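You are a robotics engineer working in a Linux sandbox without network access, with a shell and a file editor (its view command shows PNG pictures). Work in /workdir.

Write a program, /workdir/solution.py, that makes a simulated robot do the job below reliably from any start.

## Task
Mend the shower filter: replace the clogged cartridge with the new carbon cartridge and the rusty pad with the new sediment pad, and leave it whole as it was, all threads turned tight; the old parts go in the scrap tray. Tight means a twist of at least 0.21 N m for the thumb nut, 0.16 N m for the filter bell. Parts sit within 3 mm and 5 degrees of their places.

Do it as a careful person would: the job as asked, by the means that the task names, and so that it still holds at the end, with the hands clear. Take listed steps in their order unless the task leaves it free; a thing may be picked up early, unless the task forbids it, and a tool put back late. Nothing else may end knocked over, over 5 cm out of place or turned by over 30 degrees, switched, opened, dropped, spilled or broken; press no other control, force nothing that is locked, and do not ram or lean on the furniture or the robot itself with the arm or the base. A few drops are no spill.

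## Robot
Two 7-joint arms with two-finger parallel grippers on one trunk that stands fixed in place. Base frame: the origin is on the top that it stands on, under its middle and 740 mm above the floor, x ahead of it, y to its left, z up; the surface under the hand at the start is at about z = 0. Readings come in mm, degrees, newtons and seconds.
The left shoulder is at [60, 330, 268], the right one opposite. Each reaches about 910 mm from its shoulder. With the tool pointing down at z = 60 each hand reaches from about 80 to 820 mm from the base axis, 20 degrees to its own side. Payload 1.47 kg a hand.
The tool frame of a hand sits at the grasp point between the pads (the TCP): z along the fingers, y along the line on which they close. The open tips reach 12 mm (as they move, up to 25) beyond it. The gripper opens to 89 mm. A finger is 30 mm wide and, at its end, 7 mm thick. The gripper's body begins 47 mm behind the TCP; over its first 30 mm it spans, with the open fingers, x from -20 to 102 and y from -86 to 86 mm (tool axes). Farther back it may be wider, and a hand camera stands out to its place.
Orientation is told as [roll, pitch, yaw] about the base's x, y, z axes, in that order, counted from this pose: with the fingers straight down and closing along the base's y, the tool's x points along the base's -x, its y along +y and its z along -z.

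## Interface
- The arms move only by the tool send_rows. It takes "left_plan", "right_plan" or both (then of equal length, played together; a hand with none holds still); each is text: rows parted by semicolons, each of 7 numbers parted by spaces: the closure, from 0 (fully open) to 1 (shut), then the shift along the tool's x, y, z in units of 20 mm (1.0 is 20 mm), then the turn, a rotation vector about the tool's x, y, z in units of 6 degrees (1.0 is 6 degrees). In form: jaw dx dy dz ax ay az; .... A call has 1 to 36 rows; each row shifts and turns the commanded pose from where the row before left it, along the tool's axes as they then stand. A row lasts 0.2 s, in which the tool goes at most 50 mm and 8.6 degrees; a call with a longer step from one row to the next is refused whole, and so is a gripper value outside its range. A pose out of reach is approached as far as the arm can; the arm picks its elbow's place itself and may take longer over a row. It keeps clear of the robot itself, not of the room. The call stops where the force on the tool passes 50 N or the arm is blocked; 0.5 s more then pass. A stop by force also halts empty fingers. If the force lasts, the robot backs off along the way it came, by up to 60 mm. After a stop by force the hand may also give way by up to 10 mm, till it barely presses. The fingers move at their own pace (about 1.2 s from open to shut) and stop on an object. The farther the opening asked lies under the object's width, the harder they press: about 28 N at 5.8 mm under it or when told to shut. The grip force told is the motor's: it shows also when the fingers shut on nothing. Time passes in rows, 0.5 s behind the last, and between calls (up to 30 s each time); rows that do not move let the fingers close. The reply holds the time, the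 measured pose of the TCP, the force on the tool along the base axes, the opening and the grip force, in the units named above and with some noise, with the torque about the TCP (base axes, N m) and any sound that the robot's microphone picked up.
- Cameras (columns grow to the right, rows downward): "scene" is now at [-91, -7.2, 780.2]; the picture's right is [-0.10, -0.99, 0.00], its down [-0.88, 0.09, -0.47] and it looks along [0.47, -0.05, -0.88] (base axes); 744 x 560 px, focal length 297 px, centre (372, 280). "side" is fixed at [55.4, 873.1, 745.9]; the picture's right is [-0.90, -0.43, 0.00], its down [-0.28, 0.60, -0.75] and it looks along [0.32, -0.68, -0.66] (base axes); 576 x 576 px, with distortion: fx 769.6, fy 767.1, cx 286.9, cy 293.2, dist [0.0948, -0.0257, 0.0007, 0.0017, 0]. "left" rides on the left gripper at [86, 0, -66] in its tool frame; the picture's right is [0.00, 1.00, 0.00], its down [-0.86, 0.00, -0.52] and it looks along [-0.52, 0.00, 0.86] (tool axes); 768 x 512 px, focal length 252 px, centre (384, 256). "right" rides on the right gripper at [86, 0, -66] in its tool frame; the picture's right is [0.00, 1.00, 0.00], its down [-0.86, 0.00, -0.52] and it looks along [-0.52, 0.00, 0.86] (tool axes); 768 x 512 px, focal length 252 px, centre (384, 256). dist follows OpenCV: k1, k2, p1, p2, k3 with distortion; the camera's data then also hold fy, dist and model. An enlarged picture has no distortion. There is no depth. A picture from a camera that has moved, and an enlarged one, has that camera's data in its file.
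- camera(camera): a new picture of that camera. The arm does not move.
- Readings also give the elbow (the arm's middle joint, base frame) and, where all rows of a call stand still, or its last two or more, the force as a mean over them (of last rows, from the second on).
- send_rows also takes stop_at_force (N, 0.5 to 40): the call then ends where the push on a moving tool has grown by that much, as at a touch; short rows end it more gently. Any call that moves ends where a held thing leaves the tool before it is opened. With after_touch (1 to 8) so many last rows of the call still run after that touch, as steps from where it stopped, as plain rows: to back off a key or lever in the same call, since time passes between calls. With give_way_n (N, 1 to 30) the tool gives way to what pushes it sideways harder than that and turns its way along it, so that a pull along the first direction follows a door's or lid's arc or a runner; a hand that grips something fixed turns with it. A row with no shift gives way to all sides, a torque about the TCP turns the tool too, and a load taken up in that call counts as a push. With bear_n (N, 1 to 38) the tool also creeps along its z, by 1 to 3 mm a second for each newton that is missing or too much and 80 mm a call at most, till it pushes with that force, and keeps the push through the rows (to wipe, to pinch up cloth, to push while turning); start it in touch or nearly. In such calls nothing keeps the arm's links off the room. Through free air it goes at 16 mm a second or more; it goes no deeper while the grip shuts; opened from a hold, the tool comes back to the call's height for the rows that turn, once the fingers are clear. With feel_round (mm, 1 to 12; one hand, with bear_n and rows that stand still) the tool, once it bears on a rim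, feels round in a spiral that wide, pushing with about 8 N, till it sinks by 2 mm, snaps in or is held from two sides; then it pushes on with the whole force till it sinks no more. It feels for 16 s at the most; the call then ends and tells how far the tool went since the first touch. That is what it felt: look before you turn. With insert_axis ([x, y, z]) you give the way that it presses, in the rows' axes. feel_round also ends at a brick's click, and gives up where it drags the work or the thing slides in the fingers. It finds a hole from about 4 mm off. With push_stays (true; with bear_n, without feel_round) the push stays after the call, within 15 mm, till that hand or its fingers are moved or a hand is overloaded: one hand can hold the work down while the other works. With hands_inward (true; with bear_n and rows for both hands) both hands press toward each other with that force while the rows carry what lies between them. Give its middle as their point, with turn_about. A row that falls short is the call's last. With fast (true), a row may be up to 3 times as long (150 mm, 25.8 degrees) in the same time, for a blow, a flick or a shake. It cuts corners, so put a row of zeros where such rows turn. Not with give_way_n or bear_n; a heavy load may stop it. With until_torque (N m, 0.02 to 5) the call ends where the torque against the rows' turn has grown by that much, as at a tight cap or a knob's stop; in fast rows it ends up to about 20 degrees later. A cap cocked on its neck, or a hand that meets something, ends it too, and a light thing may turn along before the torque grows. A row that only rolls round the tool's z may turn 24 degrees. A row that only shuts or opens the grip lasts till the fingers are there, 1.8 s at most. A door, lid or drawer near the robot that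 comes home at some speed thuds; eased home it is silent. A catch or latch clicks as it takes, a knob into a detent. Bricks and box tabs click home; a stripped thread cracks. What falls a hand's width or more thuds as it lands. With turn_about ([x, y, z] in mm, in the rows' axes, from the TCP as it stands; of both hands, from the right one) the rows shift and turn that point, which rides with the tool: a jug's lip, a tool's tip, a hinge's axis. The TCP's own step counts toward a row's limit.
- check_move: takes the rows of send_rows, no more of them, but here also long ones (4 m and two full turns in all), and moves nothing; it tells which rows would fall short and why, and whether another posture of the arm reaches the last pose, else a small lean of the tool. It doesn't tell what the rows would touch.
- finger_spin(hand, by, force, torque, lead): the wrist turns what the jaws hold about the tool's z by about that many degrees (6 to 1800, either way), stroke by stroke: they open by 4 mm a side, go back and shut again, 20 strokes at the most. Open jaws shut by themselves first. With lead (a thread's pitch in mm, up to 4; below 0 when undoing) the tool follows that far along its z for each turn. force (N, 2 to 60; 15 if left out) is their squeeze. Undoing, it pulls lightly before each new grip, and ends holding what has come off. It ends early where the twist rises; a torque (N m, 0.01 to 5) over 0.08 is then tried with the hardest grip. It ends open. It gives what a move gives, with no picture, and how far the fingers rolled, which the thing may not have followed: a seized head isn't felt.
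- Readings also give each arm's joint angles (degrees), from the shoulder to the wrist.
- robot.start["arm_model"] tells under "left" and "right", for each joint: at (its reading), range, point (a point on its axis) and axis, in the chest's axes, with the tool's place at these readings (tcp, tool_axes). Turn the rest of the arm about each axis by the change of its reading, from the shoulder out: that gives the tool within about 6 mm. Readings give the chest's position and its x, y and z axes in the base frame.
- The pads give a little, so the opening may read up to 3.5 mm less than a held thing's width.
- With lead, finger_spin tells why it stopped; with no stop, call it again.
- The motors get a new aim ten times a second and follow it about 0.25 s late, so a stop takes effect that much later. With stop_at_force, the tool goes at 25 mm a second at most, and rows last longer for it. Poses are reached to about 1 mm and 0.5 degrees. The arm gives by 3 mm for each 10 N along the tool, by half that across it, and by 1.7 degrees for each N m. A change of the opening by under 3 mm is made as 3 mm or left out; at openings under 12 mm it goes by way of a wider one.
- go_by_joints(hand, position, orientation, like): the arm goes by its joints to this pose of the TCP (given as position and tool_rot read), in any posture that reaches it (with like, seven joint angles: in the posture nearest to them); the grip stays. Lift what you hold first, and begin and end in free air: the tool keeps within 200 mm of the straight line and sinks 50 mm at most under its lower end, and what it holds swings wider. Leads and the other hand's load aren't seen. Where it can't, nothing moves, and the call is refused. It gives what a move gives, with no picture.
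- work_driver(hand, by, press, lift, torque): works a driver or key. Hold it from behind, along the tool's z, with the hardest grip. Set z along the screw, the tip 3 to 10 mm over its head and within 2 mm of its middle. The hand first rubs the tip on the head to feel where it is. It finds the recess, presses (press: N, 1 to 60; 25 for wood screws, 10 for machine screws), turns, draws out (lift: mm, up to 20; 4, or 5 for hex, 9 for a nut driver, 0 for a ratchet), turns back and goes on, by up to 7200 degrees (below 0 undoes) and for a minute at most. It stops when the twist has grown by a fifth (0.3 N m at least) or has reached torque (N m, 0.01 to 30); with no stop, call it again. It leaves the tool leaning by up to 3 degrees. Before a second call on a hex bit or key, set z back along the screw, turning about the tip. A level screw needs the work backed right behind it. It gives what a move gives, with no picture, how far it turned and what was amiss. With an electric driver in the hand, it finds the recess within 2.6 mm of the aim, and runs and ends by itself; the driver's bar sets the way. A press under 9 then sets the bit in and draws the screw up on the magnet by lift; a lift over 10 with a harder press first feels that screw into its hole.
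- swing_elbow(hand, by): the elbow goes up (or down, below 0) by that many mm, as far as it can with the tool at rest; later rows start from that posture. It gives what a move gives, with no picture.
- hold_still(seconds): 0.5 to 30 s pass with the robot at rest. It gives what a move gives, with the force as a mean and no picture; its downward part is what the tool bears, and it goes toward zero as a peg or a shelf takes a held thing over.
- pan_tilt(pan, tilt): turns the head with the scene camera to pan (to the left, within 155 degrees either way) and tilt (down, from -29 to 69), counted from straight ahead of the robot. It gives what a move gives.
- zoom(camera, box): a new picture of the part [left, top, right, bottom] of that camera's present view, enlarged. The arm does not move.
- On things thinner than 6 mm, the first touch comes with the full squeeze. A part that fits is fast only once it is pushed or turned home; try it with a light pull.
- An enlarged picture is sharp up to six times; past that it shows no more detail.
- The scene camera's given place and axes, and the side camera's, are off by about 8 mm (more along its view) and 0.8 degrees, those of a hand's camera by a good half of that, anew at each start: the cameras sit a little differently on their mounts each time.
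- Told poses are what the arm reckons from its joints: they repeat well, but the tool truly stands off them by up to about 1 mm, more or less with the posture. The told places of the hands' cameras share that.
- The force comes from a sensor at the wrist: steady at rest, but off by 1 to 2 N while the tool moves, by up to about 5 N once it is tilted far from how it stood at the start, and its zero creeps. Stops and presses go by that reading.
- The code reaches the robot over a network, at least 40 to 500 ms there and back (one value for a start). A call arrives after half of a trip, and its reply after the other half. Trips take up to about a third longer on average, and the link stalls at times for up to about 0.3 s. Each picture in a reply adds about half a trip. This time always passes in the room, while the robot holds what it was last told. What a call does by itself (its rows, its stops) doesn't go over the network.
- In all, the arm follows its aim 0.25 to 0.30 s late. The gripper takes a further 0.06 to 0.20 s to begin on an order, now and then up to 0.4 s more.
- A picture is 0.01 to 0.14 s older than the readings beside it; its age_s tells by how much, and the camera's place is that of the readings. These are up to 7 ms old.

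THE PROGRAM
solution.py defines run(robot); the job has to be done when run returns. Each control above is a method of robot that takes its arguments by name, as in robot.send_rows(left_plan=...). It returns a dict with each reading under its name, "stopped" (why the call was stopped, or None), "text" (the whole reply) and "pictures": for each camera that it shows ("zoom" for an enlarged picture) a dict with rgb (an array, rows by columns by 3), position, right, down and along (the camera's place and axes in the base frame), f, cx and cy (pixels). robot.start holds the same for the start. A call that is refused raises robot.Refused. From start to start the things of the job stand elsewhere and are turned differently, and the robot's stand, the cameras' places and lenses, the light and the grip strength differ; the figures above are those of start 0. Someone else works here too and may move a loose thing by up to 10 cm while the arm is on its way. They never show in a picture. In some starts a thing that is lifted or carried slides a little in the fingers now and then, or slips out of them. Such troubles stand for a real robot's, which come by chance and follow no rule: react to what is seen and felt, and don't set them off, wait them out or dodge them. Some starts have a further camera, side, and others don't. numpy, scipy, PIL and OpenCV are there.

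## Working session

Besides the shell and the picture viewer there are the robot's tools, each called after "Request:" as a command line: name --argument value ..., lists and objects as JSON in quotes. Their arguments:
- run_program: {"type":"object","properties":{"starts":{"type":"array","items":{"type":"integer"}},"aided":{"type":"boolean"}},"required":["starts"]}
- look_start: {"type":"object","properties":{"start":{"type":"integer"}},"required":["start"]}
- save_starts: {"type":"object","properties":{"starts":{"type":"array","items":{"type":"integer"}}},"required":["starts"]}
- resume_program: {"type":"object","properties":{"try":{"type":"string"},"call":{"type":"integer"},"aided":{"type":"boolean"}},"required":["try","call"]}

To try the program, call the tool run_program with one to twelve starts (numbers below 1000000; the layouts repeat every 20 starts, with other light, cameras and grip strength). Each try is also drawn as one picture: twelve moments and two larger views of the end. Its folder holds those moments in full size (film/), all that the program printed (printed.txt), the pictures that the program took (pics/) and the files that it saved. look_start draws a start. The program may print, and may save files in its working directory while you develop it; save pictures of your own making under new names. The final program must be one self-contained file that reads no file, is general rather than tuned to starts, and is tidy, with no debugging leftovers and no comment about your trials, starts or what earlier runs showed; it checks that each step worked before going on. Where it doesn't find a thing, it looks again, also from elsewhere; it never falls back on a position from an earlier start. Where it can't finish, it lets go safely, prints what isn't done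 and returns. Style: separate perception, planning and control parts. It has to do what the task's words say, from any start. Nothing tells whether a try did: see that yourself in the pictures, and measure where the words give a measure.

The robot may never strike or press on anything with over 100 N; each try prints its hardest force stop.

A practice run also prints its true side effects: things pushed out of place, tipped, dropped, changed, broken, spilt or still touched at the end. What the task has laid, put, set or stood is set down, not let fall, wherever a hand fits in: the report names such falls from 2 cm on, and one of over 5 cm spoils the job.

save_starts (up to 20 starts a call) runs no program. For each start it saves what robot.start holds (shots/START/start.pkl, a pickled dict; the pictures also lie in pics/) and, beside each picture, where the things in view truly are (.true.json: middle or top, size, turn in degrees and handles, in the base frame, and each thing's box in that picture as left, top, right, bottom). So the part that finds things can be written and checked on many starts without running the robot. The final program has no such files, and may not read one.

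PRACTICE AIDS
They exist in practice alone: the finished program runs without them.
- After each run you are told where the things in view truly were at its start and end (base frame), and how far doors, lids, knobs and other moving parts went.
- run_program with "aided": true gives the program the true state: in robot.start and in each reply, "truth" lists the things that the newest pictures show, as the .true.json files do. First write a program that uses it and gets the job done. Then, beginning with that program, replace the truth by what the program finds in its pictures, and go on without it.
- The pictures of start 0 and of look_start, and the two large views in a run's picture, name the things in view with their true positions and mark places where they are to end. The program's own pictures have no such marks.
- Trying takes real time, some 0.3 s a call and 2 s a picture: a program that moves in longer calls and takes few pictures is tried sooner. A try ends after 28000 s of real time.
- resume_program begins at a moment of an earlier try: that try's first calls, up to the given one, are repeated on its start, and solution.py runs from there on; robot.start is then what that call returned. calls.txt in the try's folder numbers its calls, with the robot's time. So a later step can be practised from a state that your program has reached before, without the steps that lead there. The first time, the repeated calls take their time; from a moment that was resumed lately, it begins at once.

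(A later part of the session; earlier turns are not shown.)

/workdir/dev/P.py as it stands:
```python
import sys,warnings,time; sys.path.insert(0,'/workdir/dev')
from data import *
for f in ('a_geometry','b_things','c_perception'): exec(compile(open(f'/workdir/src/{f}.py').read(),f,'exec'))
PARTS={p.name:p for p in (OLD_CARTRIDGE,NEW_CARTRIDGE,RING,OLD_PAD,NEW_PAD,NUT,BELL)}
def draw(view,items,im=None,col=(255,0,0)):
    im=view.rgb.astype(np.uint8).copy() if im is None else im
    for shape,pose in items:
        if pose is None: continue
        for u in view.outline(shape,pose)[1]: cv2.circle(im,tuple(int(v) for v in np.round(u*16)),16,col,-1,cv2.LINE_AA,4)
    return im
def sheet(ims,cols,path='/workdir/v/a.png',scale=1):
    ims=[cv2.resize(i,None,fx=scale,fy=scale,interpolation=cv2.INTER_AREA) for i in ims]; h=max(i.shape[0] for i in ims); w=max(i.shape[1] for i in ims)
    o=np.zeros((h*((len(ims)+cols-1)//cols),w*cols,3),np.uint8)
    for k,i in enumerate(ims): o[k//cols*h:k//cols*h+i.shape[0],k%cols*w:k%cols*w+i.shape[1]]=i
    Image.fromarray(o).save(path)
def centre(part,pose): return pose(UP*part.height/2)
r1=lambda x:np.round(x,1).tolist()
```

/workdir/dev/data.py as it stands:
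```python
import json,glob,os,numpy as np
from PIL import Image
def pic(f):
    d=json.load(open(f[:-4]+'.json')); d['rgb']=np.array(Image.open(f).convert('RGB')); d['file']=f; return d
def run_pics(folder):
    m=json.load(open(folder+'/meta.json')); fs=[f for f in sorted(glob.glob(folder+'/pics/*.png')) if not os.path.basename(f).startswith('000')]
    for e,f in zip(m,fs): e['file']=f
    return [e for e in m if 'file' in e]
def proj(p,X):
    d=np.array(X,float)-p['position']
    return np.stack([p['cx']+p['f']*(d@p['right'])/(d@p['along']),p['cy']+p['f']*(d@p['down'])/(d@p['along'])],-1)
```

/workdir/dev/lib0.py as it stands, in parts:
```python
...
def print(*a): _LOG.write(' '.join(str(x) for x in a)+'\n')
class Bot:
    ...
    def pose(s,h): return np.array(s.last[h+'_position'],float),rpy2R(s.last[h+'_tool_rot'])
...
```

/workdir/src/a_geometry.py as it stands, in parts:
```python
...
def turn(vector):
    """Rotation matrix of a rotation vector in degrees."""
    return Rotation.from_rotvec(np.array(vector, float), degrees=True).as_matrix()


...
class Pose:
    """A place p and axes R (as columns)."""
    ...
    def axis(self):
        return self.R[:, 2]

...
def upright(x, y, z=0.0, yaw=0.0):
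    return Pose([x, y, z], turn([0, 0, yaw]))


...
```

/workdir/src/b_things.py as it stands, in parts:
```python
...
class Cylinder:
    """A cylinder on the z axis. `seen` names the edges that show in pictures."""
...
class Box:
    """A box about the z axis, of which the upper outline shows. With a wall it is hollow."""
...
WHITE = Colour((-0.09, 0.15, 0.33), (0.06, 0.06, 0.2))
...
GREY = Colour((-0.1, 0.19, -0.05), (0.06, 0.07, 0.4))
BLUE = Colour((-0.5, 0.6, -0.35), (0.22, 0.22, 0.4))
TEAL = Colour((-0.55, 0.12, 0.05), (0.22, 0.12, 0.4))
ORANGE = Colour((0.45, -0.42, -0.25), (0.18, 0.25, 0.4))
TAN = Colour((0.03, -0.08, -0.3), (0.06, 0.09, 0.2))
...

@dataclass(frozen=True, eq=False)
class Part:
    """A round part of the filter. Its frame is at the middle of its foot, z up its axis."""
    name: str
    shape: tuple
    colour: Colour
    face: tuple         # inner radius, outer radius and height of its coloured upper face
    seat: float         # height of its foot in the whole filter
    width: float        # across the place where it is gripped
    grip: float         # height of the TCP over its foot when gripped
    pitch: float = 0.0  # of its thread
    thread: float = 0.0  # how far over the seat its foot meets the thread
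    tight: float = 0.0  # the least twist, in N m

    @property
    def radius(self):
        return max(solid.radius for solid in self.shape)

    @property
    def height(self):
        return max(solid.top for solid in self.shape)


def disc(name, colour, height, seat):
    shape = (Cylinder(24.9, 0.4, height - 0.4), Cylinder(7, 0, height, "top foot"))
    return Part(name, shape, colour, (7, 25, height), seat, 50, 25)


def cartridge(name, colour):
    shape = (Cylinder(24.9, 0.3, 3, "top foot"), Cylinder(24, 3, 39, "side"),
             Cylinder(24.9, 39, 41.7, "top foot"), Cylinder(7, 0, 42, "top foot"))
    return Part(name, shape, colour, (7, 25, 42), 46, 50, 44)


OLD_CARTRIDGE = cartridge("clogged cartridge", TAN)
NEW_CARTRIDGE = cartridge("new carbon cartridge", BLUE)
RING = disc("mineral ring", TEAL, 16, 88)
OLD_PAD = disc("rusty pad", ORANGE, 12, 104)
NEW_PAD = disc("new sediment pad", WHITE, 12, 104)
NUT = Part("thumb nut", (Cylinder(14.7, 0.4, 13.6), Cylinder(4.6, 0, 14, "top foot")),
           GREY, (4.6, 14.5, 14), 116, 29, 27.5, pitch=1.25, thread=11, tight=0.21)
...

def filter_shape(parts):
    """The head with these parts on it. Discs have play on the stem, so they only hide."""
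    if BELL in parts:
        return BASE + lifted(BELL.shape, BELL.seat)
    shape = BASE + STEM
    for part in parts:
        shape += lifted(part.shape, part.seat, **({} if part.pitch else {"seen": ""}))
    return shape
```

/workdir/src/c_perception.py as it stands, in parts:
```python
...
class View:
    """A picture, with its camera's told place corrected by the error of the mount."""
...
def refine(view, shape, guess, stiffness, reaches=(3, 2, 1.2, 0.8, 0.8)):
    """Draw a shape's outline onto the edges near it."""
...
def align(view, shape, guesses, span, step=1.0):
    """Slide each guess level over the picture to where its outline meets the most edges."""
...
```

```bash
cd /workdir; python - <<'E'
import pickle,glob,numpy as np
for f in sorted(glob.glob('shots/*/start.pkl'),key=lambda s:int(s.split('/')[1])):
    s=pickle.load(open(f,'rb')); print(f.split('/')[1],s['chest position'],np.round(s['chest axes'][0],3),s['left_position'],s['left_tool_rot'],s['left_grip_width'],s['right_position'],s['right_tool_rot'],s['right_grip_width'])
E
grep -h "screw\|^step" runs/009_start0/log.txt | head -24 | cut -c1-170; grep -h "OPTS\|undo\|finger\|press" runs/010_start9/log.txt | cut -c1-170
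```

```text
0 [-0.0, -0.0, 268.0] [1. 0. 0.] [365.6, 139.8, 372.2] [0.0, 0.0, 0.0] 88.7 [364.3, -144.3, 322.8] [0.2, 0.0, 0.0] 88.7
1 [0.0, 0.1, 267.8] [1. 0. 0.] [399.8, 532.8, 331.3] [0.0, 0.0, 0.0] 88.8 [462.8, 5.0, 305.3] [0.1, 0.0, -0.1] 88.8
2 [-0.2, 0.0, 267.8] [1. 0. 0.] [376.2, 109.4, 315.0] [0.0, 0.0, 0.0] 88.7 [332.1, -207.6, 378.7] [0.0, 0.0, 0.1] 88.7
3 [0.1, 0.0, 267.9] [1. 0. 0.] [376.9, 268.3, 307.4] [-0.1, 0.0, 0.0] 88.9 [459.4, -52.7, 342.5] [0.0, 0.1, 0.1] 88.9
4 [0.0, -0.1, 267.9] [1. 0. 0.] [386.3, 68.5, 297.1] [-0.1, 0.0, 0.1] 88.9 [329.3, -324.9, 385.7] [0.1, -0.1, 0.1] 88.9
5 [-0.1, 0.2, 267.9] [1. 0. 0.] [340.6, 193.2, 372.9] [0.0, 0.0, 0.0] 88.8 [373.7, -116.0, 312.5] [0.1, 0.1, -0.1] 88.8
6 [-0.1, 0.1, 268.0] [1. 0. 0.] [443.9, 131.9, 284.0] [0.0, 0.0, 0.1] 88.8 [361.1, -151.8, 319.5] [0.0, 0.0, 0.0] 88.8
7 [-0.1, 0.0, 268.0] [1. 0. 0.] [383.8, -76.4, 332.0] [0.0, 0.0, 0.0] 88.8 [433.7, -330.2, 331.8] [0.0, -0.1, 0.0] 88.8
8 [-0.0, 0.2, 268.1] [1. 0. 0.] [390.2, 32.4, 309.6] [0.0, 0.0, 0.1] 88.8 [360.6, -289.7, 380.0] [0.1, -0.1, 0.1] 88.8
9 [-0.1, -0.1, 268.0] [1. 0. 0.] [448.6, 462.6, 311.7] [0.0, 0.0, 0.0] 88.8 [462.5, -20.3, 311.2] [0.0, -0.1, -0.1] 88.8
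10 [-0.1, -0.0, 268.0] [1. 0. 0.] [385.7, 66.6, 342.7] [0.0, 0.0, 0.0] 88.8 [314.5, -233.6, 383.1] [0.0, 0.1, 0.0] 88.8
11 [0.1, 0.1, 268.0] [1. 0. 0.] [380.3, 515.6, 316.8] [0.0, 0.0, 0.0] 88.8 [387.5, 60.4, 311.0] [0.0, 0.0, -0.2] 88.8
12 [-0.1, 0.1, 268.1] [1. 0. 0.] [462.4, -17.7, 343.2] [0.1, 0.1, 0.0] 88.9 [550.4, -330.3, 343.8] [0.1, -0.2, -0.1] 88.9
13 [0.0, 0.1, 267.8] [1. 0. 0.] [340.7, 313.6, 375.6] [0.0, 0.0, 0.0] 88.9 [463.1, -11.4, 383.4] [0.1, 0.0, 0.0] 88.9
14 [-0.1, 0.0, 268.0] [1. 0. 0.] [394.5, 313.2, 303.1] [0.1, 0.0, 0.0] 88.9 [376.9, -105.7, 343.0] [0.0, 0.0, 0.0] 88.9
15 [0.1, 0.0, 268.1] [1. 0. 0.] [480.7, 92.9, 300.0] [0.0, 0.0, 0.0] 88.8 [347.7, -305.3, 391.8] [0.1, -0.1, 0.1] 88.8
16 [-0.0, -0.1, 268.0] [1. 0. 0.] [401.9, 351.3, 324.5] [0.1, -0.2, 0.0] 88.8 [384.6, -73.0, 295.7] [0.0, 0.0, 0.0] 88.8
17 [0.1, -0.1, 268.0] [1. 0. 0.] [381.0, 90.8, 388.0] [0.0, 0.0, 0.0] 88.8 [416.4, -202.6, 307.4] [0.0, -0.1, 0.0] 88.8
18 [-0.2, -0.1, 268.0] [1. 0. 0.] [447.4, 419.7, 331.3] [0.0, 0.0, 0.1] 88.8 [381.8, -86.0, 309.9] [0.0, 0.0, 0.1] 88.8
19 [-0.0, -0.2, 267.9] [1. 0. 0.] [368.2, 134.0, 366.3] [0.0, 0.0, 0.0] 88.8 [344.1, -186.9, 371.3] [0.0, 0.0, 0.0] 88.8
screw t=403.3 p=[201.9,20.4,147.0] r=[-0.1,0.0,115.9] F=[-0.1,-2.1,0.1] T=[-0.11,-0.01,0.02] j7=119.3 w=29.9 g=27.9 stop= 
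screw t=420.0 p=[201.9,20.2,145.9] r=[0.0,-0.1,116.2] F=[0.0,1.2,0.0] T=[0.04,-0.25,0.01] j7=119.1 w=29.9 g=28.4 stop= 
screw t=435.6 p=[201.8,20.8,144.7] r=[0.0,-0.1,115.5] F=[-2.5,0.9,0.0] T=[-0.06,0.01,0.03] j7=120.2 w=29.9 g=28.1 stop= 
screw t=453.0 p=[202.1,20.6,143.7] r=[0.1,0.0,116.2] F=[0.8,0.0,-4.2] T=[-0.07,0.03,-0.01] j7=119.7 w=29.6 g=28.1 stop= 
screw t=462.4 p=[202.7,20.7,146.9] r=[0.0,-0.4,17.9] F=[0.8,0.9,0.3] T=[-0.07,-0.01,-0.06] j7=-132.9 w=29.6 g=28.0 stop=stopped in row 3 (right hand): the torque grew by 
step t=463.8 p=[203.3,20.9,146.0] r=[-0.2,-0.4,14.9] F=[-2.7,-7.5,17.9] T=[-0.29,0.07,-0.15] j7=-129.8 w=28.4 g=28.6 stop= 
step t=465.0 p=[203.7,21.0,145.6] r=[-0.1,-0.4,12.3] F=[-1.2,-8.8,18.3] T=[-0.34,0.17,0.16] j7=-127.4 w=27.5 g=28.1 stop= 
step t=466.2 p=[204.0,21.1,145.3] r=[-0.1,-0.4,10.0] F=[-0.9,-9.3,18.3] T=[-0.18,0.13,0.44] j7=-125.1 w=28.1 g=27.7 stop= 
screw t=489.5 p=[201.8,21.6,182.2] r=[-0.3,-0.3,111.7] F=[-2.7,2.5,0.6] T=[0.19,-0.03,0.03] j7=118.0 w=34.0 g=27.6 stop= 
screw t=503.6 p=[202.5,20.6,180.4] r=[-0.2,-0.1,116.0] F=[-2.4,-0.6,6.2] T=[0.12,-0.04,0.04] j7=114.6 w=34.0 g=28.1 stop= 
screw t=518.1 p=[202.5,20.6,177.5] r=[-0.2,0.0,115.5] F=[-1.6,-0.2,6.1] T=[0.05,-0.3,0.03] j7=116.1 w=33.7 g=27.6 stop= 
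screw t=535.8 p=[202.4,20.9,174.9] r=[-0.2,-0.1,147.2] F=[-1.0,-0.8,0.6] T=[-0.03,-0.05,-0.13] j7=87.5 w=33.7 g=27.6 stop=stopped in row 31 (right hand): the torque grew 
step t=537.2 p=[203.5,22.6,175.2] r=[0.5,-0.2,144.9] F=[-4.1,-8.4,20.8] T=[-0.43,0.3,0.14] j7=90.1 w=33.7 g=28.2 stop= 
step t=538.4 p=[203.2,22.3,175.0] r=[0.3,-0.2,142.2] F=[-3.6,-7.5,17.9] T=[-0.29,0.17,0.18] j7=92.5 w=33.7 g=27.7 stop= 
step t=539.6 p=[203.2,22.3,175.0] r=[0.3,-0.1,139.3] F=[-3.0,-7.6,17.3] T=[-0.18,0.14,0.22] j7=95.2 w=33.7 g=27.6 stop= 
step t=541.0 p=[203.2,22.4,175.0] r=[0.3,-0.1,136.1] F=[-2.8,-7.3,17.8] T=[-0.25,0.13,0.25] j7=98.2 w=33.7 g=28.2 stop= 
step t=542.2 p=[203.1,22.5,174.9] r=[0.3,-0.1,133.3] F=[-2.9,-7.2,17.9] T=[-0.28,0.12,0.29] j7=100.8 w=33.7 g=28.1 stop= 
step t=543.4 p=[203.2,22.7,174.9] r=[0.3,-0.1,130.0] F=[-2.7,-7.5,17.6] T=[-0.24,0.13,0.28] j7=103.9 w=33.7 g=27.5 stop= 
step t=544.8 p=[203.2,22.8,174.9] r=[0.3,0.0,127.4] F=[-2.8,-7.7,18.0] T=[-0.23,0.1,0.47] j7=106.4 w=33.7 g=28.1 stop= 
OPTS {'bear_n': 8}
press t=49.9 p=[230.5,127.7,176.3] r=[0.1,-0.2,-80.4] F=[1.0,-4.1,10.5] T=[-0.15,0.08,0.01] j7=-22.1 w=34.0 g=28.0 stop= 
undo t=50.9 p=[230.5,127.7,176.3] r=[0.1,-0.2,-77.2] F=[1.1,-3.2,8.4] T=[-0.11,0.05,-0.29] j7=-25.1 w=34.0 g=28.3 stop= 
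undo t=51.9 p=[230.5,127.7,176.3] r=[0.1,-0.2,-73.0] F=[1.0,-3.0,8.4] T=[-0.13,0.05,-0.28] j7=-29.2 w=34.0 g=28.1 stop= 
undo t=52.9 p=[230.5,127.7,176.4] r=[0.1,-0.2,-69.2] F=[1.2,-1.9,6.2] T=[-0.07,0.05,-0.23] j7=-32.9 w=34.0 g=28.1 stop= 
undo t=54.0 p=[230.5,127.7,176.4] r=[0.1,-0.2,-64.9] F=[1.4,-3.0,8.4] T=[-0.14,0.09,-0.19] j7=-37.0 w=34.0 g=28.4 stop= 
undo t=55.0 p=[230.5,127.8,176.4] r=[0.1,-0.2,-60.7] F=[1.7,-3.2,8.2] T=[-0.14,0.09,-0.14] j7=-41.0 w=34.0 g=28.1 stop= 
undo t=56.0 p=[230.5,127.8,176.4] r=[0.1,-0.2,-56.8] F=[1.1,-3.2,8.5] T=[-0.15,0.04,-0.1] j7=-44.8 w=34.0 g=28.3 stop= 
undo t=57.0 p=[230.5,127.8,176.4] r=[0.1,-0.2,-52.8] F=[1.1,-3.5,8.5] T=[-0.1,0.07,-0.06] j7=-48.7 w=34.0 g=27.8 stop= 
undo t=58.0 p=[230.6,127.8,176.5] r=[0.1,-0.2,-48.5] F=[1.6,-2.6,6.2] T=[-0.07,-0.19,-0.04] j7=-52.8 w=34.0 g=27.7 stop= 
finger_spin t=74.4 p=[230.0,129.4,172.6] r=[-0.2,0.1,-76.4] F=[-0.1,0.2,-0.1] T=[-0.04,-0.03,0.01] j7=-26.0 w=50.9 g=0.1 stop=the twist at the wrist rose to the torque as
undo t=77.7 p=[230.2,127.7,176.0] r=[-0.1,0.1,-73.0] F=[0.5,0.4,0.0] T=[0.0,0.05,-0.28] j7=-29.9 w=34.0 g=27.6 stop= 
undo t=78.7 p=[230.2,127.7,176.0] r=[-0.1,0.1,-68.7] F=[0.3,0.1,0.1] T=[0.01,0.0,-0.23] j7=-34.0 w=34.0 g=28.0 stop= 
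undo t=79.8 p=[230.2,127.7,176.0] r=[-0.1,0.1,-64.7] F=[-0.1,0.2,0.2] T=[-0.02,0.01,-0.17] j7=-37.9 w=34.0 g=27.7 stop= 
undo t=80.8 p=[230.2,127.7,176.0] r=[-0.1,0.1,-60.7] F=[-0.6,0.2,0.2] T=[0.0,-0.02,-0.13] j7=-41.7 w=34.0 g=28.0 stop= 
undo t=81.8 p=[230.2,127.8,176.1] r=[0.0,0.1,-56.5] F=[0.1,0.1,0.2] T=[-0.02,-0.01,-0.09] j7=-45.8 w=34.0 g=27.8 stop= 
undo t=82.8 p=[230.2,127.8,176.1] r=[0.0,0.1,-52.5] F=[0.4,0.0,0.0] T=[-0.01,-0.01,-0.05] j7=-49.7 w=34.0 g=28.5 stop= 
```

```bash
cd /workdir; python - <<'E'
s=open('src/b_things.py').read()
a=s.index("@dataclass(frozen=True, eq=False)\nclass Part:"); b=s.index("def filter_shape")
s=s[:a]+'''@dataclass(frozen=True, eq=False)
class Part:
    """A round part of the filter. Its frame is at the middle of its foot, z up its axis."""
    name: str
    shape: tuple
    colour: Colour
    face: tuple          # inner radius, outer radius and height of its coloured upper face
    seat: float          # height of its foot in the whole filter
    height: float
    width: float         # across the place where it is gripped
    tips: float          # height of the finger tips over its foot when gripped
    pitch: float = 0.0   # of its thread
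    thread: float = 0.0  # how far over the seat its foot meets the thread
    tight: float = 0.0   # the least twist, in N m

    @property
    def radius(self):
        return max(solid.radius for solid in self.shape)

    def middle(self, pose):
        return pose(UP * self.height / 2)

    def lowest(self, pose):
        return (self.middle(pose)[2] - self.height / 2 * abs(pose.axis[2])
                - self.radius * math.hypot(*pose.axis[:2]))


def disc(name, colour, height, seat):
    shape = (Cylinder(24.9, 0.7, height - 0.7), Cylinder(6.6, 0.7, height - 0.7, "top foot"))
    return Part(name, shape, colour, (7, 25, height), seat, height, width=50, tips=2.5)


def cartridge(name, colour):
    shape = (Cylinder(24.9, 0.8, 5.4, "top foot"), Cylinder(24.3, 6.4, 36, "foot side"),
             Cylinder(24.9, 36.6, 41.3, "top foot"), Cylinder(6.6, 0.7, 41.3, "top"))
    return Part(name, shape, colour, (7, 25, 42), seat=46, height=42, width=50, tips=21)


OLD_CARTRIDGE = cartridge("clogged cartridge", TAN)
NEW_CARTRIDGE = cartridge("new carbon cartridge", BLUE)
RING = disc("mineral ring", TEAL, height=16, seat=88)
OLD_PAD = disc("rusty pad", ORANGE, height=12, seat=104)
NEW_PAD = disc("new sediment pad", WHITE, height=12, seat=104)
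NUT = Part("thumb nut", (Cylinder(14.6, 0.7, 13.3), Cylinder(4.4, 0.7, 13.5, "top")),
           GREY, (4.6, 14.5, 14), seat=116, height=14, width=29, tips=3,
           pitch=1.25, thread=11, tight=0.21)
BELL = Part("filter bell",
            (Cylinder(34, 0, 12, ""), Cylinder(31.5, 12, 101, ""),
             Cylinder(32.5, 101, 103.8, "top foot"), Cylinder(16.7, 108, 128.8, "top side"),
             Cylinder(14.75, 128.8, 131, "top")),
            WHITE, (0, 32, 104), seat=36, height=131, width=33.5, tips=115.5,
            pitch=2.5, thread=7.5, tight=0.16)

STEM_TOP = 128.0
BASE = (Box(58.6, 40.9, 0, 8), Box(66, 12, 0, 34, ""), Cylinder(35, 8, 46, ""))
STEM = (Cylinder(6, 46, 113, "side"), Cylinder(4, 113, 127, "side"),
        Cylinder(3, 127, STEM_TOP, "top"))
TRAY_FLOOR = 4.0
TRAY = (Box(80, 60, 0, 30, wall=5),)
BOARD_TOP = 8.0
BOARD = (Box(45, 85, 0, BOARD_TOP),)
LEAFLET = (Box(148.5, 210, -150, 0),)
LEAFLET_FACE = Pose(R=turn([0, -63, 0])) @ Pose([148.5, 0, 0])


'''+s[b:]
open('src/b_things.py','w').write(s)
E
cat > dev/t_board.py <<'E'
exec(open('/workdir/dev/P.py').read())
ims=[]
for d in sorted(glob.glob('runs/01[02]_start*')):
    if not os.path.exists(d+'/meta.json'): continue
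    for e in run_pics(d):
        if e['tag']!='over': continue
        T=e['truth']; v=View(pic(e['file']),Pose()); t0=time.time()
        if 'spares board' not in T: continue
        mid=(np.array(T['new sediment pad']['centre'])+T['new carbon cartridge']['centre'])/2
        fits=[refine(v,BOARD,p,ON_TABLE,(5,3,2,2)) for p in align(v,BOARD,[upright(*mid[:2],0,y) for y in range(-24,25,4)],100,3.0)[:3]]
        f=max(fits,key=lambda f:f.support); B=T['spares board']
        print(d[-7:],e['hand'][0],'mid off',r1(mid[:2]-B['centre'][:2]),'err',r1(f.pose.p[:2]-B['centre'][:2]),round((f.pose.yaw-B['yaw']+180)%180-90,1),np.round([f.support for f in fits],2),round(time.time()-t0,1),B['yaw'])
E
python dev/t_board.py
```

```text
start12 r mid off [0.0, 25.0] err [-7.2, -7.2] -0.2 [0.84 0.84 0.83] 1.0 -88.0
start13 r mid off [3.0, 22.0] err [9.0, -3.5] -0.2 [0.92 0.92 0.93] 1.0 -90.0
_start7 r mid off [-52.0, 12.0] err [0.6, -5.5] 0.7 [0.62 0.62 0.61] 0.9 -91.0
_start9 r mid off [5.0, -24.0] err [7.2, -4.3] 0.8 [0.45 0.59 0.48] 1.0 -90.0
start22 l mid off [-9.5, 11.0] err [2.7, 5.3] 0.4 [0.55 0.53 0.54] 0.8 -94.0
start22 r mid off [-9.5, 11.0] err [-2.5, -3.1] -1.3 [0.65 0.71 0.65] 0.9 -94.0
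start23 l mid off [-19.5, 22.0] err [0.9, -4.9] 0.7 [0.57 0.59 0.57] 0.8 -92.0
start23 r mid off [-19.5, 22.0] err [-1.4, 9.6] 0.3 [0.64 0.67 0.54] 0.8 -92.0
start27 l mid off [-52.0, 12.0] err [-4.3, -3.9] 0.8 [0.7  0.67 0.68] 0.8 -91.0
start27 r mid off [-52.0, 12.0] err [-2.4, -0.8] 0.7 [0.64 0.65 0.65] 0.8 -91.0
start33 l mid off [3.0, 22.0] err [-2.1, -0.9] 0.6 [0.72 0.73 0.69] 0.9 -90.0
start33 r mid off [3.0, 22.0] err [-0.4, 3.8] -0.4 [0.93 0.94 0.93] 0.9 -90.0
start36 l mid off [-32.0, -17.0] err [-7.9, 5.6] 1.2 [0.77 0.78 0.74] 0.8 -101.0
start36 r mid off [-32.0, -17.0] err [2.3, -5.3] 1.5 [0.77 0.77 0.67] 0.8 -101.0
start37 l mid off [-46.0, 0.0] err [1.3, -1.9] 0.3 [0.88 0.88 0.87] 0.9 -90.0
start37 r mid off [-46.0, 0.0] err [6.3, 5.5] -0.5 [0.88 0.88 0.86] 0.9 -90.0
start39 l mid off [-11.5, 13.0] err [-4.6, 1.9] -0.2 [0.84 0.84 0.83] 0.9 -91.0
start39 r mid off [-11.5, 13.0] err [-4.9, 2.1] 0.0 [0.83 0.84 0.83] 0.9 -91.0
```

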